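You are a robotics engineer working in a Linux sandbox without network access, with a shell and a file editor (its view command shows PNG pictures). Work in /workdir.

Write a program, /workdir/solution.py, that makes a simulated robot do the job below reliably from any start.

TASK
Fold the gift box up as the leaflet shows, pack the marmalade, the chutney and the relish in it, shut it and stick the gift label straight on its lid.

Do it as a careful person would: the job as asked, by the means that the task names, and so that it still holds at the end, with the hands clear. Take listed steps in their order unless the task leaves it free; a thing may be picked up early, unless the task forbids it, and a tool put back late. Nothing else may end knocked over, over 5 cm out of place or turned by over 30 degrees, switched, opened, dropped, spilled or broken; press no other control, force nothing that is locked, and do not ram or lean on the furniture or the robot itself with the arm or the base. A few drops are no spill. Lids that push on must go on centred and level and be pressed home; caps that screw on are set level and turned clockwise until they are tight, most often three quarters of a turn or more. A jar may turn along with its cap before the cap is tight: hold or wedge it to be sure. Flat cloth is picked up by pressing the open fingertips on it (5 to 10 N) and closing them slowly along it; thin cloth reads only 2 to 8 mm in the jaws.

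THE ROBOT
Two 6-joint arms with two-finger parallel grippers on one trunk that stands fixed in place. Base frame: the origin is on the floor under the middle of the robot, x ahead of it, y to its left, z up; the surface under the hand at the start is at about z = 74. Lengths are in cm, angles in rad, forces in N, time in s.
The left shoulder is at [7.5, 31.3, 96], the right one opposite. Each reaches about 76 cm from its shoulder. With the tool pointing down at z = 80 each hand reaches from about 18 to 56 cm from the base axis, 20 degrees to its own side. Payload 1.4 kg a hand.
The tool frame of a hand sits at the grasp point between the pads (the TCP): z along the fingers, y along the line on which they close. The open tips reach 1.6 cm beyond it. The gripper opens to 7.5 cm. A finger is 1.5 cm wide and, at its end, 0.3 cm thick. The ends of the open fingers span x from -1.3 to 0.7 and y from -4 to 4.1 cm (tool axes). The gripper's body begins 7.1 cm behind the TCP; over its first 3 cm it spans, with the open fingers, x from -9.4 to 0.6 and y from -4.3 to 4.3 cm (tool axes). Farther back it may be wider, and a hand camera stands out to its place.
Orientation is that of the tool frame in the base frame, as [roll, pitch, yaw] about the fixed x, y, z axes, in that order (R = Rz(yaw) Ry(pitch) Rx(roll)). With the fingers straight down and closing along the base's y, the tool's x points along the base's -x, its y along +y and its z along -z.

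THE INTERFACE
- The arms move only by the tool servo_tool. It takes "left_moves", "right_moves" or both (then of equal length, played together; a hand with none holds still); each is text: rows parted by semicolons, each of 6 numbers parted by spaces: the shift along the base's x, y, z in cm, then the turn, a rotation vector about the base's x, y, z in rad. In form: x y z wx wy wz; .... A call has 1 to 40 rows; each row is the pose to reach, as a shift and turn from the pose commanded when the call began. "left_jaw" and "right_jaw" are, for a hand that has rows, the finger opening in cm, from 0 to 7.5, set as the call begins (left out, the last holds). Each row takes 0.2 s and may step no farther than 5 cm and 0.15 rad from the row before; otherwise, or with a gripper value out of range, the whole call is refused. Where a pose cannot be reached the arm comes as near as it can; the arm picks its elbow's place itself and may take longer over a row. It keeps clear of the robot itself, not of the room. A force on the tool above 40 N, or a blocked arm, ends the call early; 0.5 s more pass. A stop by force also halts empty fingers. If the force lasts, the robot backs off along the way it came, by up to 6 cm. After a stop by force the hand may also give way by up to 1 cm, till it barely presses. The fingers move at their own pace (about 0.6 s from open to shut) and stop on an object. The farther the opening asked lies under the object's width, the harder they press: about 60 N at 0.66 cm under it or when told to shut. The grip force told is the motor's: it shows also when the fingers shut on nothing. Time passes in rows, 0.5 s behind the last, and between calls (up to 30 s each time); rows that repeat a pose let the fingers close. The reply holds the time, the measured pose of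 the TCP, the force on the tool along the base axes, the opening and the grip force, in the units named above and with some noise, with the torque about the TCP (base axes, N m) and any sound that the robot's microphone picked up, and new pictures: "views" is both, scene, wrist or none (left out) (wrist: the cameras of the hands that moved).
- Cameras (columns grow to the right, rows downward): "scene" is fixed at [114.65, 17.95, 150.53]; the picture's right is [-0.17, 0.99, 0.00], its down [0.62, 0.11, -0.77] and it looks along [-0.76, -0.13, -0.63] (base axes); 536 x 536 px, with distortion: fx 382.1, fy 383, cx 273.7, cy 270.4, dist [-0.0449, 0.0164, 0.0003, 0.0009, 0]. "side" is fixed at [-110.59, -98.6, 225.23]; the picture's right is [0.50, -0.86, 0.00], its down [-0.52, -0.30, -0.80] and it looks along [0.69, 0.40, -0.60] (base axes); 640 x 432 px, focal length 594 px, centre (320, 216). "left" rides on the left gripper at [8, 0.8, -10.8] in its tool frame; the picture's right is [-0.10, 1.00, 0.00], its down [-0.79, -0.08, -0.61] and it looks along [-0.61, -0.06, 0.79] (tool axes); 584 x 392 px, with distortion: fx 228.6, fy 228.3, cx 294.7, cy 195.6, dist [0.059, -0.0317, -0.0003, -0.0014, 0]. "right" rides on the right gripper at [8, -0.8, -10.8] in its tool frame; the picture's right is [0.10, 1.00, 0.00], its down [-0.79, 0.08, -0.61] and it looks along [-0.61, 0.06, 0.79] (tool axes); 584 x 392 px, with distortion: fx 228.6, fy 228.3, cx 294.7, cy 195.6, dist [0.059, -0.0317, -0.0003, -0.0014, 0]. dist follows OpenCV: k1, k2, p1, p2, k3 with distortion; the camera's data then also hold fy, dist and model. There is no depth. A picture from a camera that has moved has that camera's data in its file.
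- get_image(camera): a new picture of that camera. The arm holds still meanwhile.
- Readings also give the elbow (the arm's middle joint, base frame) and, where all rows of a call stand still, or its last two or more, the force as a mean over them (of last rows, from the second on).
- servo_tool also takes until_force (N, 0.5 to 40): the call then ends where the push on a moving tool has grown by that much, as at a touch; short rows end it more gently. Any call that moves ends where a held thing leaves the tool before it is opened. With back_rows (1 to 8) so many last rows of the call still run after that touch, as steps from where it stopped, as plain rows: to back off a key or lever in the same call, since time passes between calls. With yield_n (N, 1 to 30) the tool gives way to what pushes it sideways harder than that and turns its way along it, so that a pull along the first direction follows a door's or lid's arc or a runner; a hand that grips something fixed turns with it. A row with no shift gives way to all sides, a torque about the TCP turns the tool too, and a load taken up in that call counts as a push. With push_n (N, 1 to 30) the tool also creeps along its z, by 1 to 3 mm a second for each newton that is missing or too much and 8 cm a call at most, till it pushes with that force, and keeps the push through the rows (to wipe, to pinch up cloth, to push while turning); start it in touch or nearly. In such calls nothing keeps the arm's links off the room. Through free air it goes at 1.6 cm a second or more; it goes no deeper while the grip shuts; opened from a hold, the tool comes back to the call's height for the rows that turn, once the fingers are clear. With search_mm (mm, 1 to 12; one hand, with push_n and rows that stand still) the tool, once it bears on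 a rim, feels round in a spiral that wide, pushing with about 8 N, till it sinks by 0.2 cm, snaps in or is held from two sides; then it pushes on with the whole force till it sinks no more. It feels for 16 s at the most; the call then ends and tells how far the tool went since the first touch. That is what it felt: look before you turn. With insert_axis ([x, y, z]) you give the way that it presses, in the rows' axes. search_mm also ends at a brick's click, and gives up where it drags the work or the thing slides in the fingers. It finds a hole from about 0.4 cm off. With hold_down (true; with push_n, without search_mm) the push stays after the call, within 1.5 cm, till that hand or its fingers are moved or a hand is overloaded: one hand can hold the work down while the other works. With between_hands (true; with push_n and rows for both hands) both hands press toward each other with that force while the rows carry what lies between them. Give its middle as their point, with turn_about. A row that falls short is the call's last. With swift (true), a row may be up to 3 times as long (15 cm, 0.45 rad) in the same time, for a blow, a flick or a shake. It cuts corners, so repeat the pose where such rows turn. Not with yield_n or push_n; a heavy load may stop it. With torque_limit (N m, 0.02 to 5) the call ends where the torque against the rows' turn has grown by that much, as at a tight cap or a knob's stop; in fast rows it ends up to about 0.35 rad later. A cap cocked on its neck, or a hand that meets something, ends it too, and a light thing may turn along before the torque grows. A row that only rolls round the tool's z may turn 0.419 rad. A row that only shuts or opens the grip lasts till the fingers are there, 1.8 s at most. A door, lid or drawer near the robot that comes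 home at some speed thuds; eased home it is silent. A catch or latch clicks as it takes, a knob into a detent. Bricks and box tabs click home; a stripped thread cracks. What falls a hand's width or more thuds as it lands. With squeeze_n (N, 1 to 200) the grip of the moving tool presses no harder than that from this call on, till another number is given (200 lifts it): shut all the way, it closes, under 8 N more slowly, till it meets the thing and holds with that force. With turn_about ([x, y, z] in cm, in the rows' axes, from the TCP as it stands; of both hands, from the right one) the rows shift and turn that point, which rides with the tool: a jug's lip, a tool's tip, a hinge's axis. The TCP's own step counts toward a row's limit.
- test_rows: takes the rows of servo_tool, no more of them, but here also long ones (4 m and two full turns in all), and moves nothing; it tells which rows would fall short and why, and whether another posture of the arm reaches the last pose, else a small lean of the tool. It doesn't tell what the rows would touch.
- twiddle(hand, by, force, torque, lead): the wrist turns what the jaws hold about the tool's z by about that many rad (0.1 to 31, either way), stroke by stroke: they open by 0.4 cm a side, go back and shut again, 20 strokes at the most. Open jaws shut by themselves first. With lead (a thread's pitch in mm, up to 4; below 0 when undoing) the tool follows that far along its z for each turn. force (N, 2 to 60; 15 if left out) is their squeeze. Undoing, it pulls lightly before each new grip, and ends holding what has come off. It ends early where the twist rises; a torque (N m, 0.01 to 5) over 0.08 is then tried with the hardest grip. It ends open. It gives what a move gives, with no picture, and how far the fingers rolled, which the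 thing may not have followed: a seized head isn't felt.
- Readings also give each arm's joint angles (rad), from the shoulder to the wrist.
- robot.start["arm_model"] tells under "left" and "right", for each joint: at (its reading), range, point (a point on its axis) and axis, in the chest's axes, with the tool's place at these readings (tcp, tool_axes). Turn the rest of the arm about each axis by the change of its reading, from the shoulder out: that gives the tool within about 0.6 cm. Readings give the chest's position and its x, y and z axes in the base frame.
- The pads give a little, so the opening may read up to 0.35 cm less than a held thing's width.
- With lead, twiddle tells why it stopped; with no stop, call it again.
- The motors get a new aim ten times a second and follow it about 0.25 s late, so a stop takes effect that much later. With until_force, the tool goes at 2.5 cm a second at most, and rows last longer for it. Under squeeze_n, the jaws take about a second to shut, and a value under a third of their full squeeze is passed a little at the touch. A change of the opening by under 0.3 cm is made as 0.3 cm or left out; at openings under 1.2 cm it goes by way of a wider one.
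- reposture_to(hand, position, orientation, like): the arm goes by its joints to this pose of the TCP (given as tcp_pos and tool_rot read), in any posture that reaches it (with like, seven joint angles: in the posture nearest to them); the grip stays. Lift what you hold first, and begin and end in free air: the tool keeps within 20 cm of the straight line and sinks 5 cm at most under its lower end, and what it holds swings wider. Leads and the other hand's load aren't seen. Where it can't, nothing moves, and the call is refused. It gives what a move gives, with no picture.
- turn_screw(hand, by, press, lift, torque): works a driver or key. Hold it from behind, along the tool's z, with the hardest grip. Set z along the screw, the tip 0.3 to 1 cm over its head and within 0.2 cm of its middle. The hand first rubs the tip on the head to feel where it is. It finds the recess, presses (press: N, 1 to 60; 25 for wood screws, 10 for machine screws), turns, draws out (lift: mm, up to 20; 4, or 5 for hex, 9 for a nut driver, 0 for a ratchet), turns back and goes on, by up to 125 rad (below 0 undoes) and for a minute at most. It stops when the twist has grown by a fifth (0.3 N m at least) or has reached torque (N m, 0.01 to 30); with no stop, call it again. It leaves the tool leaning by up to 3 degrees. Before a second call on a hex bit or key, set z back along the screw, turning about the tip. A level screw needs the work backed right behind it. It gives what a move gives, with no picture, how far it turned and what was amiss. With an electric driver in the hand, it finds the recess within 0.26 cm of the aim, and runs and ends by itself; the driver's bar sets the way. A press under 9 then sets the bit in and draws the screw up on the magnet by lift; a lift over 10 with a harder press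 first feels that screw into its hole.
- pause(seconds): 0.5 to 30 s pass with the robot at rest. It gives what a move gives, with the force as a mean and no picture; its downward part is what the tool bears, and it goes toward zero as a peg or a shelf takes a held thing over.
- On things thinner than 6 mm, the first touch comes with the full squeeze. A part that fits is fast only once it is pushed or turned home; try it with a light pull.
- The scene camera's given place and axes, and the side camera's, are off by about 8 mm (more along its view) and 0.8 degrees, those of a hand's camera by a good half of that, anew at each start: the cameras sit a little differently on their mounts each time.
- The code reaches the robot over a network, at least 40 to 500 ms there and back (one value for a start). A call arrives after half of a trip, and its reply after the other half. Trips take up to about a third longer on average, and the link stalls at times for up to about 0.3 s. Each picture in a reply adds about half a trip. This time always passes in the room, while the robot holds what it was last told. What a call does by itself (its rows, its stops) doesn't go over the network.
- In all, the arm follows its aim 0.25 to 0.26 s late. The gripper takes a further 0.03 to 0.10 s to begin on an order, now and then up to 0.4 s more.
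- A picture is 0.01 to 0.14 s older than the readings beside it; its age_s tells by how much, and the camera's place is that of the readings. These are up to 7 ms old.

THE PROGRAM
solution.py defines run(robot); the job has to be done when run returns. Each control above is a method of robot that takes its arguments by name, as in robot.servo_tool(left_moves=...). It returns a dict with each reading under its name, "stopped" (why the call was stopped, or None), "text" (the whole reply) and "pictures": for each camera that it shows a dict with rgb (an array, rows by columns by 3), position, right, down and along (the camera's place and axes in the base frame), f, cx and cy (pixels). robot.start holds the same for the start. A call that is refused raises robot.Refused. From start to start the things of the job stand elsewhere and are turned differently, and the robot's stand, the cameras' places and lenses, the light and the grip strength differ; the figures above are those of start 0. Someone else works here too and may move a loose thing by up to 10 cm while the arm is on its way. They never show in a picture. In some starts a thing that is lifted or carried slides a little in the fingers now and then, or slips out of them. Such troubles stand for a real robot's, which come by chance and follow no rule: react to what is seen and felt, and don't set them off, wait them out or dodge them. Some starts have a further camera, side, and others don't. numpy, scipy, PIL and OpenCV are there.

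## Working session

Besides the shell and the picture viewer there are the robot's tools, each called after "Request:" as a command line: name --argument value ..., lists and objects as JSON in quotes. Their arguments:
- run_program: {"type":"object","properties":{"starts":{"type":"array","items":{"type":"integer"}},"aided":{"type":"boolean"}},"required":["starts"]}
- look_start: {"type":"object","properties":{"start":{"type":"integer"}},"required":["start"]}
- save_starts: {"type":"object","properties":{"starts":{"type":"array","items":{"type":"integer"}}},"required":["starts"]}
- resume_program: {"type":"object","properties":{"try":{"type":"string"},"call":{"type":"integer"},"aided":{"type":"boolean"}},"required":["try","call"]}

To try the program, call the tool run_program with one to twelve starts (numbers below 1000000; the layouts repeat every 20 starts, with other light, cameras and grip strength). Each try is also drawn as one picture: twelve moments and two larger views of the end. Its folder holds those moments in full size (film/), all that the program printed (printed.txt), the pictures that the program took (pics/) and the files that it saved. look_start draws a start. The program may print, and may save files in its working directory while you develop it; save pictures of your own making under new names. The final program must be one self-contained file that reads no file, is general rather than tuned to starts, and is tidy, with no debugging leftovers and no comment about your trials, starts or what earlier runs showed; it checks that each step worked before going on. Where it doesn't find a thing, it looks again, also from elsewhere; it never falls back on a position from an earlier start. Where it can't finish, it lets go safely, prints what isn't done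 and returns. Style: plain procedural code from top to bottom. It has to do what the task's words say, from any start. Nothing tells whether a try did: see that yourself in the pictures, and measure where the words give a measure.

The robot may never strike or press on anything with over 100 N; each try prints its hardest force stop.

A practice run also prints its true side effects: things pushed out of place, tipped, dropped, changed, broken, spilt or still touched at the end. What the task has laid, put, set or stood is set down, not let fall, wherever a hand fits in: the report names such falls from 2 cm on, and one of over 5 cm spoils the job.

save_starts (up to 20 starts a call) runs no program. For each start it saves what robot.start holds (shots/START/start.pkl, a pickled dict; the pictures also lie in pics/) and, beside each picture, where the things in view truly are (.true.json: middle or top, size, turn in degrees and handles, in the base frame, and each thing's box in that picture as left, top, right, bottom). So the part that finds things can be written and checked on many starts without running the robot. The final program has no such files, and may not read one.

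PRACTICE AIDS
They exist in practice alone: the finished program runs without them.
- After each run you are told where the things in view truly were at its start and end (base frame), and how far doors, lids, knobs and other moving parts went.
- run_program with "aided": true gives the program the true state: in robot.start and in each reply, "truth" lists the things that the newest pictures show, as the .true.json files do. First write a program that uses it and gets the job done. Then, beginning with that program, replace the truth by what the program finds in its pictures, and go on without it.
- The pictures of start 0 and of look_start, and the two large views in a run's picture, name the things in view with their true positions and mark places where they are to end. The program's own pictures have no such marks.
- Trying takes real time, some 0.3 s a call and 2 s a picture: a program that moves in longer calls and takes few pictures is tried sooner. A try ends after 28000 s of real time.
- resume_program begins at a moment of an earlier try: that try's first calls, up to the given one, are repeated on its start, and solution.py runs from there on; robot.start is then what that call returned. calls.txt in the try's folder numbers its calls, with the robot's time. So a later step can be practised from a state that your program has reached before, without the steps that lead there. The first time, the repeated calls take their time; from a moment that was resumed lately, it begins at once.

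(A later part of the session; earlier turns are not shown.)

```bash
cd /workdir; cat src/a_kin.py src/b_box.py
```

```text
"""Folds the gift box, packs the three jars, shuts the lid and sticks the label on it."""
import re
from collections import namedtuple
from functools import partial
from itertools import groupby

import cv2
import numpy as np
from scipy.optimize import least_squares
from scipy.spatial.transform import Rotation

DEG = np.pi / 180
TABLE = 74.0
SIDE = {'left': 1, 'right': -1}
EX, EY, EZ = np.eye(3)
ZERO = np.zeros(3)
S = {}  # what is known of the robot and of the things on the table


class Trouble(Exception):
    """A step could not be done."""


# ---------------------------------------------------------------- poses

def unit(v):
    return np.asarray(v, float) / np.linalg.norm(v, axis=-1, keepdims=True)


def wrap(angle):
    return (angle + np.pi) % (2 * np.pi) - np.pi


def turn(axis, angle):
    """Rotation matrix, or a stack of them, about a unit axis."""
    angle = np.asarray(angle, float)[..., None, None]
    K = np.array([[0, -axis[2], axis[1]], [axis[2], 0, -axis[0]], [-axis[1], axis[0], 0]])
    return np.eye(3) + np.sin(angle) * K + (1 - np.cos(angle)) * (K @ K)


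def rotvec(v):
    return cv2.Rodrigues(np.asarray(v, float))[0]


def logrot(R):
    return Rotation.from_matrix(R).as_rotvec()


def pose(R, p):
    T = np.zeros(np.broadcast_shapes(np.shape(R)[:-2], np.shape(p)[:-1]) + (4, 4))
    T[..., :3, :3], T[..., :3, 3], T[..., 3, 3] = R, p, 1
    return T


def shift(p):
    return pose(np.eye(3), p)


def on_table(x, y, yaw):
    return pose(turn(EZ, yaw), [x, y, TABLE])


def heading(T):
    return np.arctan2(T[1, 0], T[0, 0])


def inv(T):
    return pose(T[:3, :3].T, -T[:3, :3].T @ T[:3, 3])


def apply(T, points):
    points = np.asarray(points, float)
    return points @ np.swapaxes(T[..., :3, :3], -1, -2) + (T[..., None, :3, 3] if points.ndim > 1 else T[..., :3, 3])


def nudge(T, x):
    return T @ pose(rotvec(x[3:]), x[:3])


def placed(R, p, point):
    """The pose with axes R that has its own point at p."""
    return pose(R, p - R @ np.asarray(point, float))


# ---------------------------------------------------------------- the arms' kinematics

DOWN = np.diag([-1., 1., -1.])
TIP = np.array([0, 0, 1.6])
Q_LOW = np.array([-2.583, -1.536, 0.035, -1.536, 0.035, -2.059])
Q_HIGH = np.array([3.019, 2.059, 3.054, 1.536, 3.107, 2.059])
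AXES = {hand: [-s * EZ, EY, EY, EY, s * EZ, -s * EX] for hand, s in SIDE.items()}
MASSES = [(1, 1.24, [0, 0, 13.2]), (2, 0.85, [12.2, 0, 5.4]), (3, 0.46, [5.8, 0, 3]), (4, 0.35, [3.5, 0, 0]), (5, 0.75, [9, 0, 0])]
STIFFNESS = np.array([8000., 8000, 8000, 1000, 1000, 1000])  # N cm per rad


def links(hand, q):
    """Frames of the six joints and of the tool."""
    places = [[6, 30 * SIDE[hand], 96], [2, 0, 0], [0, 0, 26.4], [24.5, 0, 6], [7.4, 0, 0], [0, 0, 0]]
    frames = [np.eye(4)]
    for j, zero in enumerate([0, 0, np.pi / 2, 0, np.pi / 2, 0]):
        frames.append(frames[-1] @ pose(turn(AXES[hand][j], q[..., j] - zero), places[j]))
    return frames[1:] + [frames[-1] @ pose(turn(EY, np.pi / 2), [16.63, 0, -4.4])]


def fk(hand, q):
    return links(hand, q)[-1]


def ik(hand, T):
    """Joint angles for tool poses, and the least margin to a limit (below 0: out of reach)."""
    s = SIDE[hand]
    x, y, z = np.moveaxis(apply(T, [-4.4, 0, -16.63]) - [6, 30 * s, 96], -1, 0)
    yaw = np.arctan2(y, x)
    R = turn(EZ, -yaw) @ T[..., :3, :3] @ turn(EY, -np.pi / 2)
    pitch = wrap(np.arctan2(-R[..., 2, 0], R[..., 0, 0]) - np.pi / 2) + np.pi / 2
    aside = np.arcsin(np.clip(R[..., 1, 0], -1, 1))
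    R = turn(EZ, -aside) @ turn(EY, -pitch) @ R
    roll = np.arctan2(R[..., 2, 1], R[..., 1, 1])
    out, up = np.hypot(x, y) - 2 - 7.4 * np.cos(pitch), z + 7.4 * np.sin(pitch)
    upper, fore, span = 26.4, np.hypot(24.5, 6), np.hypot(out, up)
    bend = np.arccos(np.clip((span ** 2 - upper ** 2 - fore ** 2) / (2 * upper * fore), -1, 1))
    shoulder = np.arctan2(out, up) - np.arctan2(fore * np.sin(bend), upper + fore * np.cos(bend))
    elbow = bend + np.arctan2(6, 24.5)
    q = np.stack([-s * yaw, shoulder, elbow, pitch - shoulder - elbow + np.pi / 2, np.pi / 2 + s * aside, -s * roll], -1)
    return q, np.minimum(np.minimum(q - Q_LOW, Q_HIGH - q).min(-1), (upper + fore - span) / 10)


def give(hand, q, force, point):
    """How far the joints give when a point of the tool pushes with a force."""
    frames = links(hand, q)
    at = (frames[6][..., :3, :3] @ np.asarray(point)[..., None])[..., 0] + frames[6][..., :3, 3]
    torques = [(np.cross(at - T[..., :3, 3], force) * (T[..., :3, :3] @ axis)).sum(-1) for T, axis in zip(frames, AXES[hand])]
    return np.stack(torques, -1) / STIFFNESS


def gravity(hand, q):
    """Torques of the arm's own weight, in N m."""
    frames, torques = links(hand, q), np.zeros(6)
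    for k, mass, middle in MASSES:
        for j in range(1, k + 1):
            axis, arm = frames[j][:3, :3] @ AXES[hand][j], apply(frames[k], middle) - frames[j][:3, 3]
            torques[j] += 0.0981 * mass * (arm[0] * axis[1] - arm[1] * axis[0])
    return torques


# ---------------------------------------------------------------- the blank
# The box's frame: x from the front wall to the back wall, y to the left, z up from the table.

CARD = 0.28
Panel = namedtuple('Panel', 'parent hinge out corners')  # as it lies flat: a point of its crease, the way from there, its outline


def whole(half):
    return half + [(x, -y) for x, y in half[::-1] if y]


def cut_blank():
    panels = {'base': (None, (0, 0), EX, whole([(-5.65, 9.82), (5.65, 9.82)])),
              'front': ('base', (-5.65, 0), -EX, whole([(-12.1, 9.49), (-5.65, 9.49)])),
              'back': ('base', (5.65, 0), EX, whole([(5.65, 9.49), (12.13, 9.49)])),
              'lid': ('back', (12.13, 0), EX, whole([(12.13, 8.72), (23.13, 8.72)])),
              'tuck': ('lid', (23.13, 0), EX, whole([(23.13, 8.25), (26.9, 8.25), (27.9, 7.98), (28.63, 7.25), (28.9, 6.25)]))}
    ear = [(6.1, 9.49), (6.1, 14.25), (6.5, 14.67), (10.27, 14.67), (11.78, 12.1), (11.9, 9.49)]
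    wing = [(12.4, 8.72), (12.85, 10.45), (13.9, 11.93), (15.4, 13.15), (17.1, 14.25), (20.42, 14.25), (22.4, 8.72)]
    for side, s in SIDE.items():
        for name, parent, x, corners in [('front ear', 'front', -5.65, [(-x, y) for x, y in ear[::-1]]), ('back ear', 'back', 5.65, ear), ('wing', 'lid', 12.13, wing),
                                         ('outer', 'base', 0, [(-5.77, 9.82), (-5.77, 16.33), (5.77, 16.33), (5.77, 9.82)]),
                                         ('top', side + ' outer', 0, [(-5.39, 16.33), (-5.39, 17), (5.39, 17), (5.39, 16.33)]),
                                         ('inner', side + ' top', 0, [(-5.39, 17), (-5.09, 23.2), (5.09, 23.2), (5.39, 17)])]:
            panels[side + ' ' + name] = (parent, (x, s * corners[0][1]), s * EY, [(x, s * y) for x, y in corners[::s]])
    return {name: Panel(parent, np.r_[hinge, CARD / 2], out, np.array(corners)) for name, (parent, hinge, out, corners) in panels.items()}


PANELS = cut_blank()


def panel_frames(changes=None):
    """For each panel, the pose that takes it from the flat blank to where it is; changes may give other folds (degrees) and another 'box' pose."""
    folds = {**S['folds'], 'box': S['box'], **(changes or {})}
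    frames = {None: folds['box']}
    for name, panel in PANELS.items():
        frames[name] = frames[panel.parent] @ placed(turn([panel.out[1], -panel.out[0], 0], folds[name] * DEG), panel.hinge, panel.hinge)
    del frames[None]
    return frames


def crease(name, changes=None):
    """Frame on a panel's crease: x along the unfolded panel, y along the crease, z to the side that it folds to."""
    panel = PANELS[name]
    return panel_frames(changes)[panel.parent] @ pose(np.array([panel.out, np.cross(EZ, panel.out), EZ]).T, panel.hinge)


def lying(least=0.97):
    """The panels that are about level."""
    return tuple(name for name, frame in panel_frames().items() if abs(frame[2, 2]) > least)


def folded(degrees):
    return turn(-EY, np.asarray(degrees) * DEG)


def edge_normals(corners):
    along = unit(np.roll(corners, -1, 0) - corners)
    return np.c_[-along[:, 1], along[:, 0]]


def outside(corners, points):
    """About how far points lie outside a convex, clockwise outline."""
    normals = edge_normals(corners)
    return (points[..., :2] @ normals.T - (corners * normals).sum(1)).max(-1)


def panel_length(name):
    return ((PANELS[name].corners - PANELS[name].hinge[:2]) @ PANELS[name].out[:2]).max()


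def rest_after(name, degrees):
    """Where a panel springs back to from an angle."""
    return max(S['folds'][name], 0.61 * (degrees - 18))


def resistance(name, degrees, farthest=0):
    """The torque, in N cm, with which a crease resists being held at an angle."""
    panel, rest = PANELS[name], rest_after(name, farthest)
    width = np.ptp(panel.corners @ panel.out[1::-1])
    return width * np.interp(degrees, [20, 150], [1, 0.65]) * np.clip((degrees - rest) / (14 + 0.8 * max(rest, 0)), -1, 1)


def note_fold(name, degrees):
    S['folds'][name] = rest_after(name, degrees)


# ---------------------------------------------------------------- room to move

def balls(xs, ys, zs, radius, margin):
    return [(x, y, z, radius, margin) for x in xs for y in ys for z in zs]


FINGER = np.array(balls([-.3, .3], [.15], [1.35], .3, .2) + balls([-1.1, -.4, .2], [.2], [.5], .4, .25) + balls([-2, -1, .1], [.35], [-.6], .5, .3)
                  + balls([-3.1, -1.6, -.1], [.5], [-1.9], .7, .4) + balls([-4.4, -2.4, -.4], [.85], [-3.3], 1, .5)
                  + balls([-6.6, -4.6, -2.6, -.7], [1.25], [-4.9], 1.3, .6) + balls([-8.2, -5.7, -3.2, -.9], [1.4], [-6.4], 1.6, .7))
PALM = np.array(balls([-8, -5.6, -3.2, -.9], [-2.9, 0, 2.9], [-7.4], 1.7, .7) + balls([-4.4], [0], [-10.5, -13.5, -16.6], 3.3, .9)
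                + balls([0, 2, 4, 6], [0], [-12.4], 1.2, .9) + balls([8.6], [0], [-11.8], 2.1, .9))
WRIST = np.array([(3.7, 0, 1, 3.6, 1.2), (3.2, 0, 6.5, 3.8, 1.2), (7.4, 0, 6.5, 4.1, 1.2)])
FOREARM = np.array([(0, 0, 0, 4.2, 1.2), (24.5, 0, 6, 4.2, 1.2)] + balls([4, 8, 12, 16, 20], [0], [6], 3.8, 1.2))
RADII, MARGINS = np.concatenate([FINGER, FINGER, PALM, WRIST, FOREARM])[:, 3:].T
ON_FINGER = np.arange(len(RADII)) < 2 * len(FINGER)
ON_CAMERA = 2 * len(FINGER) + len(PALM) - 1
BULKY = (RADII > 0.9) | (RADII < 0.35)
Block = namedtuple('Block', 'pose low high')
TRUNK = [Block(np.eye(4), [-8, -43, 80], [17, 43, 86]), Block(np.eye(4), [-5, -5, 80], [5, 5, 200])]

# A tool pose, the jaws' opening, the push and the tool's point that gives it, the folds that differ there and the panels that the fingers may touch.
Step = namedtuple('Step', 'pose jaw force point folds touch', defaults=(0, ZERO, TIP, None, ()))


def other(hand):
    return 'left' if hand == 'right' else 'right'


def body(hand, q, jaw):
    """Middles of the balls that cover the arm from its elbow on."""
    frames = links(hand, q)
    finger = FINGER[:, :3] + np.multiply.outer(jaw, EY / 2)[..., None, :]
    parts = [(6, finger), (6, finger * [1, -1, 1]), (6, PALM[:, :3]), (3, WRIST[:, :3]), (2, FOREARM[:, :3])]
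    return np.concatenate([apply(frames[k], points) for k, points in parts], -2)


def block_distance(block, points):
    points = apply(inv(block.pose), points)
    beyond = np.maximum(block.low - points, points - block.high)
    return np.linalg.norm(np.maximum(beyond, 0), axis=-1) + np.minimum(beyond.max(-1), 0)


def panel_distance(name, frame, points):
    points = apply(inv(frame), points)
    return np.hypot(np.maximum(outside(PANELS[name].corners, points), 0), points[..., 2] - CARD / 2) - CARD / 2


def arms_gap(middles, others):
    a, b = middles[..., BULKY, :], others[BULKY]
    squares = (a ** 2).sum(-1)[..., None] + (b ** 2).sum(-1) - 2 * a @ b.T
    return (np.sqrt(np.abs(squares)) - RADII[BULKY, None] - RADII[BULKY]).min((-1, -2))


def bodies(hand, step):
    """The arm's balls as they truly are and as they are commanded, and the least margin to a joint's limit."""
    q, margin = ik(hand, step.pose)
    middles = aimed = body(hand, q, step.jaw)
    if np.any(step.force):
        q = q + give(hand, q, step.force, step.point)
        aimed = body(hand, q, step.jaw)
    q = q - S[hand]['offset']
    return middles, aimed, np.minimum(margin, np.minimum(q - Q_LOW, Q_HIGH - q).min(-1))


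def arms_slack(these, those):
    return np.minimum(arms_gap(these[0], those[0]) - 1.5, arms_gap(these[1], those[1]) - 2.5)


def slack(hand, step, alone=False):
    """Room to spare, in cm, for a step or a stack of like steps; below 0 the arm is too near to something or to a limit."""
    middles, aimed, margin = bodies(hand, step)
    gaps = middles[..., 2] - TABLE + np.where(ON_FINGER, 0.6, 0)
    for block in S['blocks'].values():
        gaps = np.minimum(gaps, block_distance(block, middles))
    for name, frame in panel_frames(step.folds).items():
        gaps = np.minimum(gaps, panel_distance(name, frame, middles) + (name in step.touch) * ON_FINGER * 9)
    own = np.linalg.norm(aimed[..., ON_CAMERA, None, :] - aimed[..., -len(FOREARM):, :], axis=-1) - RADII[ON_CAMERA] - FOREARM[:, 3]
    return np.min([(gaps - RADII - MARGINS).min(-1), 20 * (margin - 0.05), own.min(-1) - 0.5]
                  + [(block_distance(block, points) - RADII).min(-1) - 0.8 for block in TRUNK for points in (middles, aimed)]
                  + ([] if alone else [arms_slack((middles, aimed), S[other(hand)]['body'])]), 0)


def slack_of_reachable(hand, step, wanted=True, alone=False):
    spare = np.full(len(step.pose), -9.0)
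    able = wanted & (ik(hand, step.pose)[1] > 0.04)
    if able.any():
        parts = [np.asarray(part)[able] if np.ndim(part) > plain else part for part, plain in zip(step, (2, 0, 1, 1))]
        spare[able] = slack(hand, Step(*parts, *step[4:]), alone)
    return spare


def tightness(spare):
    return np.exp(-2 * np.maximum(spare, -8))


def rate(hand, plans):
    """The room that each of several plans with like steps has at each step, the other arm left aside."""
    spare = [np.zeros(len(plans))]
    for steps in zip(*plans):
        stack = Step(*(np.array(part) for part in list(zip(*steps))[:4]), *steps[0][4:])
        spare.append(slack_of_reachable(hand, stack, spare[-1] > -2, True))
    return np.array(spare[1:])


def joint_distance(a, b):
    return np.linalg.norm((a - b) * [40, 40, 35, 25, 20, 10], axis=-1)


def joint_line(a, b, spacing):
    return np.linspace(a, b, int(joint_distance(a, b) / spacing) + 2)[1:]


def find_way(hand, start, goal, jaw):
    """Joint angles to pass through on a free way: two random trees are grown till they meet, and the corners are cut."""
    def spare(q):
        return slack(hand, Step(fk(hand, q), jaw))
    ends = [(q, spare(q) - 0.15) for q in (start, goal)]

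    def free(a, b):
        q = joint_line(a, b, 1.0)
        return (spare(q) >= np.min([np.minimum(room + 0.06 * joint_distance(q, end), 1.0) for end, room in ends], 0)).all()
    if free(start, goal):
        return [goal]
    chance = np.random.default_rng(0)
    trees = [[[start]], [[goal]]]
    for count in range(3000):
        tree, far_tree = trees[count % 2], trees[1 - count % 2]
        branch = tree[chance.integers(len(tree))]
        size = chance.choice([2, 5, 10])
        T = fk(hand, branch[-1])
        q, margin = ik(hand, pose(rotvec(chance.normal(0, 0.03 * size, 3)) @ T[:3, :3], T[:3, 3] + size * (chance.normal(0, 0.7, 3) + 0.6 * EZ)))
        if margin < 0.1 or not free(branch[-1], q):
            continue
        tree.append(branch + [q])
        for far in sorted(far_tree, key=lambda far: joint_distance(far[-1], q))[:3]:
            if free(q, far[-1]):
                way = (tree[-1] + far[::-1])[::-1 if count % 2 else 1]
                short, at = [], 0
                while at < len(way) - 1:
                    at = next(k for k in range(len(way) - 1, at, -1) if k == at + 1 or free(way[at], way[k]))
                    short.append(way[at])
                return short
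    raise Trouble('the %s hand finds no free way' % hand)
```

```bash
cd /workdir; cat src/c_ctl.py
```

```text
# ---------------------------------------------------------------- moving the soft arms

FLEX = np.array([0, 0.09, 0.06, 0.45, 0.3, 0]) * DEG  # bend that the motors don't read, per N m
DRAG = np.array([0.35, 1.15, 1.05, 0.85, 0.95, 0.87]) * DEG  # how far friction keeps each joint behind its aim


def motor_angles(hand):
    return np.delete(np.array(S['reply'][hand + '_joint angles']), 2)


def unread(hand, q):
    return S[hand]['offset'] + S[hand]['flex'] * gravity(hand, q)


def true_angles(hand):
    q = motor_angles(hand)
    return q + unread(hand, q)


def where(hand):
    return fk(hand, true_angles(hand))


def opening(hand):
    return S['reply'][hand + '_finger_gap']


def set_goal(hand, step):
    S[hand].update(goal=step, body=bodies(hand, step))


def anchor(hand):
    """Gives the arm its present pose as an absolute aim, so that later rows start from a known pose."""
    q = np.clip(motor_angles(hand), Q_LOW + 0.02, Q_HIGH - 0.02)
    T = fk(hand, q)
    S['reply'] = S['robot'].reposture_to(hand=hand, position=T[:3, 3].tolist(), like=np.insert(q, 2, 0).tolist(),
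                                         orientation=Rotation.from_matrix(T[:3, :3]).as_euler('xyz').tolist())
    S[hand].update(aim=T, want=q, way=np.zeros(6), adrift=False)
    set_goal(hand, Step(where(hand), S[hand]['goal'].jaw))


def between(A, B, t):
    return placed(rotvec(t * logrot(B[:3, :3] @ A[:3, :3].T)) @ A[:3, :3], (1 - t) * apply(A, TIP) + t * apply(B, TIP), TIP)


def apart(A, B):
    return max(np.linalg.norm(apply(A, p) - apply(B, p)) for p in (TIP, ZERO)), np.linalg.norm(logrot(B[:3, :3] @ A[:3, :3].T))


def aim_for(hand, T, force, point):
    """The pose to command so that the tool truly comes to T against the joints' friction and pushes with force."""
    arm = S[hand]
    q = ik(hand, T)[0]
    q = q - unread(hand, q) + give(hand, q, force, point)
    arm.update(way=np.clip(arm['way'] + (q - arm['want']) / (0.15 * DEG), -1, 1), want=q)
    drag = arm['drag'] * [1, 0.28 + 0.1 * abs(gravity(hand, q)[1]), 1, 1, 1, 1]
    return fk(hand, np.clip(q + arm['way'] * drag + arm['bias'], Q_LOW + 0.005, Q_HIGH - 0.005))


def rows_to(aims):
    """The aims of each hand, with as many aims between them as the limits on a row ask for."""
    rows = {hand: [S[hand]['aim']] for hand in aims}
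    for together in zip(*aims.values()):
        count = max(int(max(length / 4.6, angle / 0.145)) + 1 for length, angle in (apart(rows[hand][-1], T) for hand, T in zip(aims, together)))
        for hand, T in zip(aims, together):
            rows[hand] += [between(rows[hand][-1], T, (k + 1) / count) for k in range(count)]
    return {hand: poses[1:] for hand, poses in rows.items()}


def send(aims, **options):
    """Plays lists of aims, one list for each hand. Card that only brushes past both fingers can stop a call, which is then taken up again."""
    while all(aims.values()):
        rows = rows_to(aims)
        for hand in rows:
            start, part = S[hand]['aim'], rows[hand][:40]
            options[hand + '_moves'] = '; '.join(' '.join('%.5f' % v for v in np.r_[T[:3, 3] - start[:3, 3], logrot(T[:3, :3] @ start[:3, :3].T)]) for T in part)
            S[hand]['aim'] = part[-1]
        reply = S['reply'] = S['robot'].servo_tool(**options)
        stop, done = reply['stopped'], 40
        if any(float(cm) + 8 * float(rad) > 1.5 for cm, rad in re.findall(r'short by ([\d.]+) cm and ([\d.]+) rad', reply['text'])):
            stop = 'out of reach'
        for hand in rows:
            S[hand]['adrift'] |= bool(re.search(r'%s hand out of reach[^(]*\b%d\b' % (hand, len(part)), reply['text']))
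        if stop:
            rows = {hand: rows.get(hand, [S[hand]['aim']] * max(map(len, rows.values()))) for hand in SIDE}
            goals = {hand: S[hand]['goal'] for hand in SIDE}
            for hand in SIDE:
                anchor(hand)
            let_go = re.search(r'row (\d+) \((\w+) hand\): the held thing left', stop)
            if not let_go or S[let_go[2]]['laden']:
                raise Trouble('a move ended early: ' + stop)
            done = int(let_go[1]) - 1
            for hand in SIDE:
                set_goal(hand, goals[hand])
        aims = {hand: poses[done:] for hand, poses in rows.items()}


def move(ways, pace=1.0, spin=0.08, rest=1, **options):
    """Takes hands through lists of steps, at pace cm and spin rad a row; the jaws go to the last step's opening at once."""
    aims = {hand: [] for hand in ways}
    for hand in ways:
        S[hand]['want'] = motor_angles(hand)
        if ways[hand][-1].jaw != S[hand]['goal'].jaw:
            options[hand + '_jaw'] = float(np.clip(ways[hand][-1].jaw, 0, 7.5))
    for together in zip(*ways.values()):
        legs = [(hand, S[hand]['goal'], step) for hand, step in zip(ways, together)]
        count = max(int(max(*np.divide(apart(a.pose, b.pose), [pace, spin]), np.linalg.norm(b.force - a.force) / 3) - 1e-6) + 1 for _, a, b in legs)
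        for hand, a, b in legs:
            aims[hand] += [aim_for(hand, between(a.pose, b.pose, t), a.force + t * (b.force - a.force), b.point) for t in np.arange(1, count + 1) / count]
            set_goal(hand, b)
    send({hand: rows + rows[-1:] * rest for hand, rows in aims.items()}, **options)


def play(hand, steps, **options):
    """Takes a hand through steps, with a call for each opening of the jaws."""
    for _, part in groupby(steps, lambda step: step.jaw):
        move({hand: list(part)}, **options)


def set_jaw(hand, jaw, rows=3, **options):
    """Moves the fingers alone."""
    set_goal(hand, S[hand]['goal']._replace(jaw=jaw))
    send({hand: [S[hand]['aim']] * rows}, **{hand + '_jaw': float(np.clip(jaw, 0, 7.5))}, **options)


def travel(hand, T, jaw=0):
    """Goes through free air to a pose, and adapts the model of the joints' friction to where the move has ended."""
    arm = S[hand]
    if arm['holding']:
        arm['holding'] = False
        move({hand: [Step(shift(height * EZ) @ arm['goal'].pose) for height in (0, 2)]}, rest=0)
    if arm['adrift']:
        anchor(hand)
    if jaw < arm['goal'].jaw:
        set_jaw(hand, jaw, squeeze_n=200)
    way = [ik(hand, arm['goal'].pose)[0]]
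    way += find_way(hand, way[0], ik(hand, T)[0], arm['goal'].jaw)
    angles = np.concatenate([np.r_[joint_line(a, b, 3.5), [b]] for a, b in zip(way, way[1:])])
    move({hand: [Step(fk(hand, q), arm['goal'].jaw) for q in angles]}, pace=3.5, spin=0.14, rest=0)
    miss = np.clip(arm['want'] - motor_angles(hand), -0.8 * DEG, 0.8 * DEG) * (arm['way'] * (way[-1] - way[-2]) > 2 * DEG)
    arm['drag'] += 0.2 * miss * arm['way']
    arm['bias'] += 0.2 * miss
    if jaw > arm['goal'].jaw:
        set_jaw(hand, jaw, squeeze_n=200)


def park(hand):
    travel(hand, pose(DOWN, [30, 38 * SIDE[hand], 98]))


def lag(hand):
    goal = S[hand]['goal']
    return apply(goal.pose, goal.point) - apply(where(hand), goal.point)
```

```bash
cd /workdir; cat src/g_fold.py
```

```text
# ---------------------------------------------------------------- ways to fold

def attitudes():
    """Tool axes spread evenly from pointing down to pointing level."""
    k = np.arange(170) + 0.5
    tilt, toward = np.arccos(1 - k / 170), k * np.pi * (3 - 5 ** 0.5)
    return (turn(EZ, toward[:, None]) @ turn(EY, tilt[:, None]) @ turn(EZ, np.arange(0, 360, 15) * DEG - toward[:, None]) @ DOWN).reshape(-1, 3, 3)


ATTITUDES = attitudes()
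NAIL = np.array([0, 0, 1.35])
ON_BASE = [(x, y) for x in (-3, 0, 3) for y in (5, 8.3)]
ON_FLAP = [(x, y) for x in (-3, 0, 3) for y in (18.5, 21.5)]


def presses(hand, spots, scenes, force):
    """Poses in which the shut fingers press on spots of the lying card and are clear of everything in all scenes, and their room."""
    axes = ATTITUDES[ATTITUDES[:, 2, 2] < -0.72][::2]
    spots, axes = np.repeat([[x, y, CARD + 0.3] for x, y in spots], len(axes), 0), np.tile(axes, (len(spots), 1, 1))
    spare = np.full(len(axes), 9.0)
    for changes in [{}] + scenes:
        step = Step(placed(axes, apply(changes.get('box', S['box']), spots), NAIL), 0, -force * EZ, TIP, changes, tuple(set(lying()) - set(changes)))
        spare = np.minimum(spare, slack_of_reachable(hand, step, spare > -0.3, True))
    if spare.max() < -0.3:
        raise Trouble('the %s hand has no room to hold the box' % hand)
    return Step(placed(axes, apply(S['box'], spots), NAIL)[spare > -0.3], 0, -force * EZ), spare[spare > -0.3]


def make_way(hand, steps):
    """Parks a hand if it stands in the way of the other hand's steps."""
    if min(arms_slack(bodies(other(hand), step), S[hand]['body']) for step in steps) < 1.5:
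        park(hand)


def best_plans(hand, plans, costs, purpose):
    spare = rate(hand, plans)
    costs = tightness(spare).max(0) + tightness(spare).mean(0) + costs
    chosen(hand, plans[costs.argmin()], spare[:, costs.argmin()], purpose)
    if spare.min(0).max() < -0.4:
        raise Trouble('the %s hand has no room to %s' % (hand, purpose))
    return [(plans[k], costs[k]) for k in np.argsort(costs)[:12] if spare[:, k].min() >= -0.4]


def hold_for(hand, rated, spots):
    """Picks the plan for a hand and the place of the other hand that go together best, and holds the box down there."""
    holder, scenes = other(hand), [step.folds for step in rated[0][0] if step.folds]
    holds, spare = presses(holder, [(x, y * SIDE[holder]) for x, y in spots], scenes[::-2], 18)
    balls = bodies(holder, holds)
    stays = (np.abs(holds.pose - S[holder]['goal'].pose) < [0.05, 0.05, 0.05, 0.5]).all((1, 2)) & S[holder]['holding']
    room = np.array([np.min([arms_slack(balls, bodies(hand, step)) for step in steps[::2] + steps[-1:]], 0) for steps, _ in rated])
    costs = tightness(spare) + tightness(room / 2) + 0.7 * holds.pose[:, 2, 2] - stays + 99 * (room < 0) + [[cost] for _, cost in rated]
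    plan, hold = np.unravel_index(costs.argmin(), costs.shape)
    say('hold', holder, min(spare[hold], room[plan, hold]), Step(holds.pose[hold]), rated[plan][0][1])
    if room[plan, hold] < 0:
        raise Trouble('the hands have no room side by side')
    if not stays[hold]:
        T = holds.pose[hold]
        if not S[hand]['laden']:
            make_way(hand, [Step(shift(height * EZ) @ T) for height in (0, 3)])
        travel(holder, shift(2 * EZ) @ T)
        move({holder: [Step(T), Step(T, force=holds.force)]}, pace=0.5)
        S[holder]['holding'] = True
    return rated[plan][0]


def slide_box(target, force=7):
    """Slides the blank over the table under the fingertips of both hands."""
    start = S['box']
    scenes = [{'box': between(start, target, t)} for t in np.linspace(0.2, 1, 5)]
    ways = {}
    for hand, s in SIDE.items():
        spots = [(x, s * y) for x in (-3.5, 0, 3.5) for y in (13, 19)] + [(9, s * 12)] * (S['folds']['back'] < 3)
        holds, spare = presses(hand, spots, scenes, force)
        inmost = (s * apply(inv(start), bodies(hand, holds)[1])[..., 1] - RADII)[:, :-len(FOREARM)].min(1)
        T = holds.pose[np.argmin(tightness(spare) + tightness(inmost / 4) + 0.7 * holds.pose[:, 2, 2])]
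        make_way(other(hand), [Step(T)])
        travel(hand, shift(2 * EZ) @ T)
        places = [apply(box @ inv(start) @ T, NAIL) for box in [start] + [scene['box'] for scene in scenes]]
        rub = [0.38 * force * (b - a) / (np.linalg.norm(b - a) + 0.05) for a, b in zip(places, places[1:])]
        ways[hand] = [Step(T), Step(T, force=-force * EZ)] + [Step(placed(T[:3, :3], p, NAIL), force=f - force * EZ) for p, f in zip(places, rub[:1] + rub)]
    move(ways, pace=0.6)
    for _ in range(2):
        move({hand: [S[hand]['goal']._replace(force=S[hand]['goal'].force + lag(hand) * [1.3, 1.3, 0])] for hand in SIDE})
    S['box'] = target
    move({hand: [Step(way[-1].pose), Step(shift(2.5 * EZ) @ way[-1].pose)] for hand, way in ways.items()}, rest=0)


def across(frame, tilt, lean, flip):
    """Tool axes that close across a crease: tilted in the sense of the fold, and leaning along the crease."""
    return frame[:3, :3] @ folded(tilt) @ turn(EX, lean * DEG) @ turn(EZ, flip * np.pi / 2) @ DOWN


def pad_end(lean, flip, half):
    """The lowest point of a pad; half is its distance from the jaws' middle toward the panel's free edge."""
    return np.array([0.6 * np.sign(lean * flip), -flip * half, 1.6])


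def pinch_up(hand, name, places, tilt=30):
    """Starts a fold in a panel that lies on the table: one fingertip stands behind the crease, the other takes the edge, and the hand tips over."""
    frame, rest, length = crease(name), S['folds'][name] * DEG, panel_length(name)
    span = length * np.cos(rest)
    jaw = min(7.5, span + 1.4)
    touch = lying(0.8)

    def plan(place, lean, flip):
        heel, foot = pad_end(lean, flip, -jaw / 2), apply(frame, [-0.27 - 0.4 * (jaw - span), place, 0.26])

        def step(tilt, height, force, point):
            return Step(placed(across(frame, tilt - 2, lean, flip), foot + height * EZ, heel), jaw, -force * EZ, point, None, touch)
        both = heel * [1, 0.4, 1]
        return [step(0, 2 + length * np.sin(rest), 0, both), step(0, 0.05, 0, both), step(0, 0, 18, both), step(tilt / 2, 0, 18, heel), step(tilt, 0, 18, heel),
                step(tilt, 0.6, 0, heel), step(tilt / 2, 4, 0, heel)]
    choices = [(place, lean, flip) for place in places for lean in range(-30, 31, 6) for flip in (1, -1)]
    steps = best_plans(hand, [plan(*choice) for choice in choices], [0.01 * abs(lean) for _, lean, _ in choices], 'pinch the ' + name)[0][0]
    make_way(other(hand), steps)
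    travel(hand, steps[0].pose, jaw)
    move({hand: steps[1:3]}, pace=0.4)
    set_jaw(hand, span - 0.9, 1, squeeze_n=12)
    heel = steps[3].point * [1, opening(hand) / jaw, 1]
    foot = np.minimum(apply(where(hand), heel), [np.inf, np.inf, TABLE + 0.4])
    move({hand: [step._replace(pose=placed(step.pose[:3, :3], foot, heel), jaw=span - 0.9, point=heel) for step in steps[3:5]]}, spin=0.07, rest=0)
    print('  gaps %.2f %.2f foot %.2f' % (2 * abs(heel[1]), opening(hand), apply(inv(frame), foot)[0]))
    set_jaw(hand, 7.5, squeeze_n=200)
    move({hand: [step._replace(jaw=7.5) for step in steps[5:]]}, pace=1.5, rest=0)
    note_fold(name, S['folds'][name] + tilt)


def scoop(name, stance, jaw, tilt, angle, push=1, out=0, up=0):
    """The step in which the outer finger of the open hand bears on a panel's edge or, once the panel leans away, on its back."""
    place, lean, flip = stance
    frame, length = crease(name), panel_length(name)
    depth = np.interp(angle, [55, 85, 120], [np.clip(length * np.sin(S['folds'][name] * DEG) - 0.45, 0.3, 1.8), 2.4, 1.8])
    tip = folded(angle) @ [length, place, -CARD / 2] - depth * folded(max(angle, 90 + tilt)) @ EX + folded(tilt) @ [out, 0, up]
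    force = push * frame[:3, :3] @ folded(angle) @ [-np.interp(angle - tilt, [25, 65], [5, 0]), 0, resistance(name, angle) / np.hypot(*tip[::2])]
    point = pad_end(lean, flip, jaw / 2)
    return Step(placed(across(frame, tilt, lean, flip), apply(frame, tip), point), jaw, force, point, {name: angle}, lying() + (name,))


def scoop_to(name, stance, jaw, first, last, end):
    rest = S['folds'][name]
    return ([scoop(name, stance, jaw, first, rest, 0, out, up) for out, up in [(0.9, 2.5), (0.9, 0), (0.1, 0)]]
            + [scoop(name, stance, jaw, np.interp(angle, [60, 90], [first, last]), angle) for angle in np.linspace(rest, end, int((end - rest) / 14) + 2)])


def stances(places, most=33):
    return [(place, lean, flip) for place in places for lean in np.linspace(-most, most, 7) for flip in (1, -1)]


def sweep_over(hand, name, places, end):
    """Folds a panel whose edge is off the table far over, and lets it come back gently."""
    rest = rest_after(name, end)

    def plan(stance, first, last):
        back = [scoop(name, stance, 3.5, last, rest + part * (end - rest), part) for part in (0.75, 0.5, 0.25)]
        return scoop_to(name, stance, 3.5, first, last, end) + back + [scoop(name, stance, 3.5, last, rest, 0, 1, up) for up in (0, 3.5)]
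    choices = [(stance, first, last) for stance in stances(places) for first, last in [(-8, 0), (-14, -14)]]
    steps = hold_for(hand, best_plans(hand, [plan(*choice) for choice in choices], [0.004 * abs(stance[1]) for stance, _, _ in choices], 'fold the ' + name), ON_BASE)
    travel(hand, steps[0].pose, 3.5)
    move({hand: steps[1:-5]}, pace=0.4, rest=2); peek(hand, name)
    move({hand: steps[-5:]}, rest=0)
    note_fold(name, end)


def take_up(hand, name, places, carry, spots=None):
    """Raises a panel whose edge is off the table till the fingers can grip it, and carries it through a list of folds."""
    upright = panel_frames({name: 90})[name]

    def plan(stance, first):
        grip = scoop(name, stance, 4.5, 0, 90, 0, 2.1)

        def carried(folds, jaw=0, back=0):
            T = panel_frames(folds)[name] @ inv(upright) @ grip.pose @ shift([0, 0, -back])
            return Step(T, jaw, carrying_force(folds, name, T[:3, 3]) * (jaw == 0), ZERO, folds, grip.touch)
        return (scoop_to(name, stance, 4.5, first, 0, 90) + [scoop(name, stance, 1.5, 0, 90)] + [carried(folds) for folds in [{name: 90}] + carry]
                + [carried(carry[-1], 3.5), carried(carry[-1], 3.5, 3.5)])
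    choices = [(stance, first) for stance in stances(places) for first in (-15, -8, -1)]
    rated = best_plans(hand, [plan(*choice) for choice in choices], [0.004 * abs(stance[1]) + 0.01 * abs(first + 10) for stance, first in choices], 'raise the ' + name)
    split = -len(carry) - 2
    steps = hold_for(hand, [(steps[:split] if spots else steps, cost) for steps, cost in rated], ON_BASE)
    steps = next(whole for whole, _ in rated if whole[0] is steps[0])
    travel(hand, steps[0].pose, steps[0].jaw)
    play(hand, steps[1:split], pace=0.4)
    set_jaw(hand, 0, 1); print('  grip', opening(hand))
    S[hand]['laden'] = True
    if spots:
        hold_for(hand, [(steps[split - 1:], 0)], spots)
    move({hand: steps[split:-2]})
    S[hand]['laden'] = False
    set_jaw(hand, 3.5, 1)
    move({hand: steps[-2:]}, rest=0)


def carrying_force(folds, held, point):
    """The push at a point of the held panel that keeps the first of the folds against its crease, with a little pull away from the crease."""
    name = next(iter(folds))
    frame, torque = crease(name, folds), resistance(name, folds[name])
    if name != held:
        point, torque = crease(held, folds)[:3, 3], torque - resistance(held, folds[held], 90)
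    arm = apply(inv(frame), point) * [1, 0, 1]
    return frame[:3, :3] @ (np.cross(-EY, arm) * torque / (arm @ arm) + unit(arm))


def attitude_chain(spares):
    """The cheapest smooth chain of attitudes through stations; each of spares gives the room at its station for the attitudes wanted."""
    turns = np.zeros((len(ATTITUDES), 1))
    chains, costs, least = np.zeros((1, 0), int), np.zeros(1), np.full(1, 9.0)
    for spare_at in spares:
        spare = spare_at(turns.min(1) < 0.5)
        total = costs + np.where(turns < 0.5, 2 * turns ** 2, 1e9)
        kept = np.argsort(total.min(1) + tightness(spare))[:np.clip((spare > -1).sum(), 1, 300)]
        before = total.argmin(1)[kept]
        chains, costs, least = np.c_[chains[before], kept], total[kept, before] + tightness(spare[kept]), np.minimum(least[before], spare[kept])
        turns = np.arccos(np.clip((ATTITUDES.reshape(-1, 9) @ ATTITUDES[kept].reshape(-1, 9).T - 1) / 2, -1, 1))
    best = np.argmin(costs + len(spares) * tightness(least))
    return least[best], ATTITUDES[chains[best]]


def push_over(hand, name, end, point):
    """Folds an upright panel with a fingertip, which bears on its back at a point given on the flat blank."""
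    rest, back = S['folds'][name], rest_after(name, end)
    angles = np.linspace(rest, end, int((end - rest) / 18) + 2)
    radius = (point - PANELS[name].hinge[:2]) @ PANELS[name].out[:2]

    def step(finger, R, angle, torque=0, gap=0):
        T = panel_frames({name: angle})[name]
        reach = 0.3 + np.abs(T[:3, 2] @ R)[..., :2] @ [0.3, 0.15 * (finger == 0)]
        nail = NAIL + 2.65 * finger * EY
        at = apply(T, [*point, 0]) - np.multiply.outer(reach + gap, T[:3, 2])
        return Step(placed(R, at, nail), 5 * abs(finger), torque / radius * T[:3, 2], nail, {name: angle}, () if gap else (name,))

    def room(finger, angle, gap, wanted):
        spare = slack_of_reachable(hand, step(finger, ATTITUDES, angle, gap=gap), wanted, True)
        return np.minimum(np.minimum(spare, 4 * spare), slack_of_reachable(hand, step(finger, ATTITUDES, angle), spare > -0.25, True))
    plans = []
    for finger in (0, 1, -1):
        plans.append(attitude_chain([partial(room, finger, angle, np.interp(angle, [50, 110], [1.5, 0.8])) for angle in angles]) + (finger,))
        if plans[-1][0] > 0.25:
            break
    spare, chain, finger = max(plans, key=lambda plan: plan[0])
    steps = [step(finger, R, angle, resistance(name, angle)) for R, angle in zip(chain, angles)]
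    say('push %d' % finger, hand, spare, steps[0], steps[len(steps) // 2], steps[-1])
    if spare < -0.4:
        raise Trouble('the %s hand has no room to fold the %s' % (hand, name))
    hold_for(hand, [(steps, 0)], ON_BASE + [(0, 13)])
    travel(hand, *step(finger, chain[0], rest, gap=1.5)[:2])
    move({hand: steps}, pace=0.7, spin=0.1, rest=2)
    peek(hand, name)
    way = [(R, angle) for R, angle in zip(chain, angles) if angle > back - 18][::-1]
    move({hand: [step(finger, R, angle, max(resistance(name, angle, end), 0)) for R, angle in way] + [step(finger, *way[-1], gap=0.8)]}, pace=1.2, spin=0.14, rest=0)
    note_fold(name, end)
```

```bash
cd /workdir; cat src/z_dbg.py dev/h.py dev/f1.py
```

```text
import pickle, os, time
np.set_printoptions(precision=2, suppress=True, linewidth=200)
LOG = []; TRUTH = {}; CALLS = [0]
LONG = {'front wall': 'front', 'back wall': 'back', 'tuck flap': 'tuck', 'lid': 'lid'}
for _s in SIDE: LONG.update({_s + ' front ear': _s + ' front ear', _s + ' back ear': _s + ' back ear', _s + ' outer wall': _s + ' outer', _s + ' wall top': _s + ' top', _s + ' inner wall': _s + ' inner', _s + ' lid wing': _s + ' wing'})
def short(n): return n if ' ' not in n else ''.join(w[0] for w in n.split())
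class Spy:
    def __init__(self, robot): self.r = robot; self.start = robot.start; self.Refused = robot.Refused
    def __getattr__(self, k):
        def f(**kw):
            r = getattr(self.r, k)(**kw); CALLS[0] += 1
            for t in r.get('truth', []) if r.get('pictures') else []: TRUTH[t['name']] = dict(t, call=CALLS[0])
            for l in r['text'].split('\n'):
                if any(w in l for w in ('out of reach', 'sound', 'heard', 'click', 'thud')) and 'can: row 1 (' not in l: print('!!', CALLS[0], l[:170])
            if r.get('stopped'): print('!! stopped', CALLS[0], r['stopped'][:80])
            return r
        return f
def save_state(name):
    pickle.dump(({k: v for k, v in S.items() if k not in ('robot', 'reply', 'left', 'right', 'blocks')}, {h: dict(S[h], goal=tuple(S[h]['goal'])) for h in SIDE}, {k: tuple(b) for k, b in S['blocks'].items()}, CALLS[0]), open(name + '.pkl', 'wb'))
def load_state(robot, path):
    a, arms, blocks, CALLS[0] = pickle.load(open(path if path[0] == '/' else '/workdir/runs/' + path + '.pkl', 'rb'))
    S.update(a); S['blocks'] = {k: Block(*b) for k, b in blocks.items()}
    for h in SIDE: S[h] = dict({'adrift': False, 'laden': False, 'holding': False}, **arms[h]); set_goal(h, Step(*arms[h]['goal']))
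    if robot: S.update(robot=Spy(robot), reply=robot.start)
def truth(*names, cams=('scene', 'left', 'right', 'side')):
    c0 = CALLS[0]
    for cam in cams:
        if cam not in S.get('cameras', cams): continue
        S['robot'].get_image(camera=cam)
        got = {LONG[n[9:]]: t['now'] for n, t in TRUTH.items() if 'now' in t and t['call'] > c0}
        if all(n in got for n in names) and TRUTH['gift box']['call'] > c0: break
    return got
def true_box():
    b = TRUTH['gift box']; yaw = (b['yaw'] + 90) * DEG
    d = [(np.arctan2(t['axis'][1], t['axis'][0]) - yaw + np.pi / 4) % (np.pi / 2) - np.pi / 4 for n, t in TRUTH.items() if 'wall' in n and t['call'] == b['call']]
    return on_table(*b['centre'][:2], yaw + np.mean(d + [0]))
def tell(tag, *names, adopt=True):
    got = truth(*names); T = S.setdefault('gauge', S['box'] @ inv(true_box())) @ true_box(); d = inv(S['box']) @ T
    print(CALLS[0], tag, ' '.join('%s=%.0f' % (short(n), a) + ('(%.0f)' % S['folds'][n] if abs(a - S['folds'][n]) > 1.5 else '') for n, a in sorted(got.items()) if n in names or abs(a - S['folds'][n]) > 1.5),
          'box %.1f %.1f %.0f' % (d[0, 3], d[1, 3], heading(d) / DEG) + (' tilt %s' % TRUTH['gift box']['tilt'] if TRUTH['gift box']['tilt'] else ''))
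    if adopt:
        S['folds'].update(got)
        S['box'] = T
        save_state('c%d' % CALLS[0])
def inbox(p): return apply(inv(S['box']), p)
def descr(step):
    T = inv(S['box']) @ step.pose
    return '(%.1f %.1f %.1f z%+.0f%+.0f%+.0f x%+.0f%+.0f%+.0f)' % (*apply(T, TIP), *T[:3, 2] * 9, *T[:3, 0] * 9)
def say(tag, hand, spare, *steps):
    if S.get('verbose', 1) > 1 or spare < 0.15: print(' ', tag, hand[0], '%.2f' % spare, *[descr(s) for s in steps[:S.get('verbose', 1) * 3 - 3]])
def peek(hand, *names):
    if S.get('robot'): tell('top lag %.1f' % np.linalg.norm(lag(hand)), *names, adopt=False)
class Fake:
    """Robot that follows its aims at once, for trying the planning offline."""
    Refused = KeyError
    def servo_tool(self, **kw):
        CALLS[0] += 1; r = {'stopped': None, 'text': ''}
        for h in SIDE: r.update({h + '_joint angles': np.insert(S[h]['want'] - give(h, S[h]['want'], S[h]['goal'].force, S[h]['goal'].point), 2, 0), h + '_finger_gap': max(S[h]['goal'].jaw, 6.5 * (kw.get('squeeze_n') == 12))})
        return r
def offline(path):
    load_state(None, path); S['robot'] = Fake(); S['reply'] = S['robot'].servo_tool(); globals()['tell'] = lambda *a, **k: None; S['verbose'] = 2

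def keep(name, *cams):
    """Saves pictures with the state, for working on the vision offline."""
    pics = {}
    for c in cams or SIDE:
        p = S['robot'].get_image(camera=c)['pictures'][c]; pics[c] = (dict(p), where(c) @ S[c]['mount'] if c in SIDE else None)
    pickle.dump(dict(pics=pics, box=S['box'], folds=dict(S['folds']), bodies={h: body(h, true_angles(h), opening(h)) for h in SIDE}), open('k_%s.pkl' % name, 'wb'))
def why(hand, step, alone=True):
    q, m = ik(hand, step.pose); a = body(hand, q, step.jaw); q2 = q + give(hand, q, step.force, step.point); b = body(hand, q2, step.jaw)
    o = {'limit%s' % q.round(1): (20 * (min(m, (q2 - Q_LOW).min(), (Q_HIGH - q2).min()) - .05), 0), 'arms': (min(arms_gap(a, S[other(hand)]['body'][0]) - 1.5, arms_gap(b, S[other(hand)]['body'][1]) - 2.5), 0)}
    def put(k, g): o[k] = (g.min(), g.argmin())
    put('table', a[:, 2] - TABLE + .6 * ON_FINGER - RADII - MARGINS)
    for k, bl in S['blocks'].items(): put(k, block_distance(bl, a) - RADII - MARGINS)
    for k, f in panel_frames(step.folds).items(): put(k, panel_distance(k, f, a) + 9 * (k in step.touch) * ON_FINGER - RADII - MARGINS)
    put('trunk', np.min([block_distance(bl, p) for bl in TRUNK for p in (a, b)], 0) - RADII - .8)
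    if alone: del o['arms']
    k = min(o, key=lambda k: o[k][0]); return '%s#%d %.2f' % (k, o[k][1], o[k][0])
def chosen(hand, steps, spare, purpose):
    say(purpose, hand, spare.min(), steps[1], steps[len(steps) // 2], steps[-3])
    if spare.min() < 0.1: print('  tight: step', spare.argmin(), 'of', len(steps), why(hand, steps[spare.argmin()]))
def probe(hand, tag=''):
    r = S['reply']; g = S[hand]['goal']
    if hand + '_wrist_force' in r: print('   ', CALLS[0], tag, 'at', inbox(apply(where(hand), g.point)), 'lag', S['box'][:3, :3].T @ lag(hand), 'rot', (S['box'][:3, :3].T @ logrot(g.pose[:3, :3] @ where(hand)[:3, :3].T) / DEG).round(0), 'F', (S['box'][:3, :3].T @ r[hand + '_wrist_force']).round(0), 'gap', opening(hand), r[hand + '_finger_force'])
def resume(robot, job):
    load_state(robot, FROM)
    try: job()
    except Trouble as e: print('TROUBLE', e)
def start_fold(hand, name, places, least=10):
    for k in range(5):
        if S['folds'][name] >= least: return
        pinch_up(hand, name, places, 30 if S['folds'][name] < 5 else 35); tell('pinched', name)
FLAP = lambda s: [(x, s * y) for x in (-4, -2, 0, 2, 4) for y in (18, 20, 22)]
BASE = [(x, y) for x in (-3, -1.5, 0, 1.5, 3) for y in (-8, -6, -4, 4, 6, 8)]
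CARRY = [dict(back=a, tuck=b) for a, b in [(20,70),(50,45),(80,20),(110,-10),(135,-40),(153,-60),(130,-35),(105,-15),(85,0)]]
def job():
    sweep_over('left', 'front', [-7, -4, 4, 7], 152); tell('swept', 'front')
    take_up('left', 'tuck', [0, 3, 5.5], CARRY, ON_FLAP); S['folds'].update(back=78, tuck=-10); tell('scooped', 'back', 'lid', 'tuck', 'front')
    push_over('left', 'left front ear', 150, (-8.3, 13.7)); tell('pushed', 'left front ear', 'front')
    push_over('left', 'left back ear', 150, (8.3, 13.7)); tell('pushed', 'left back ear', 'back')
```

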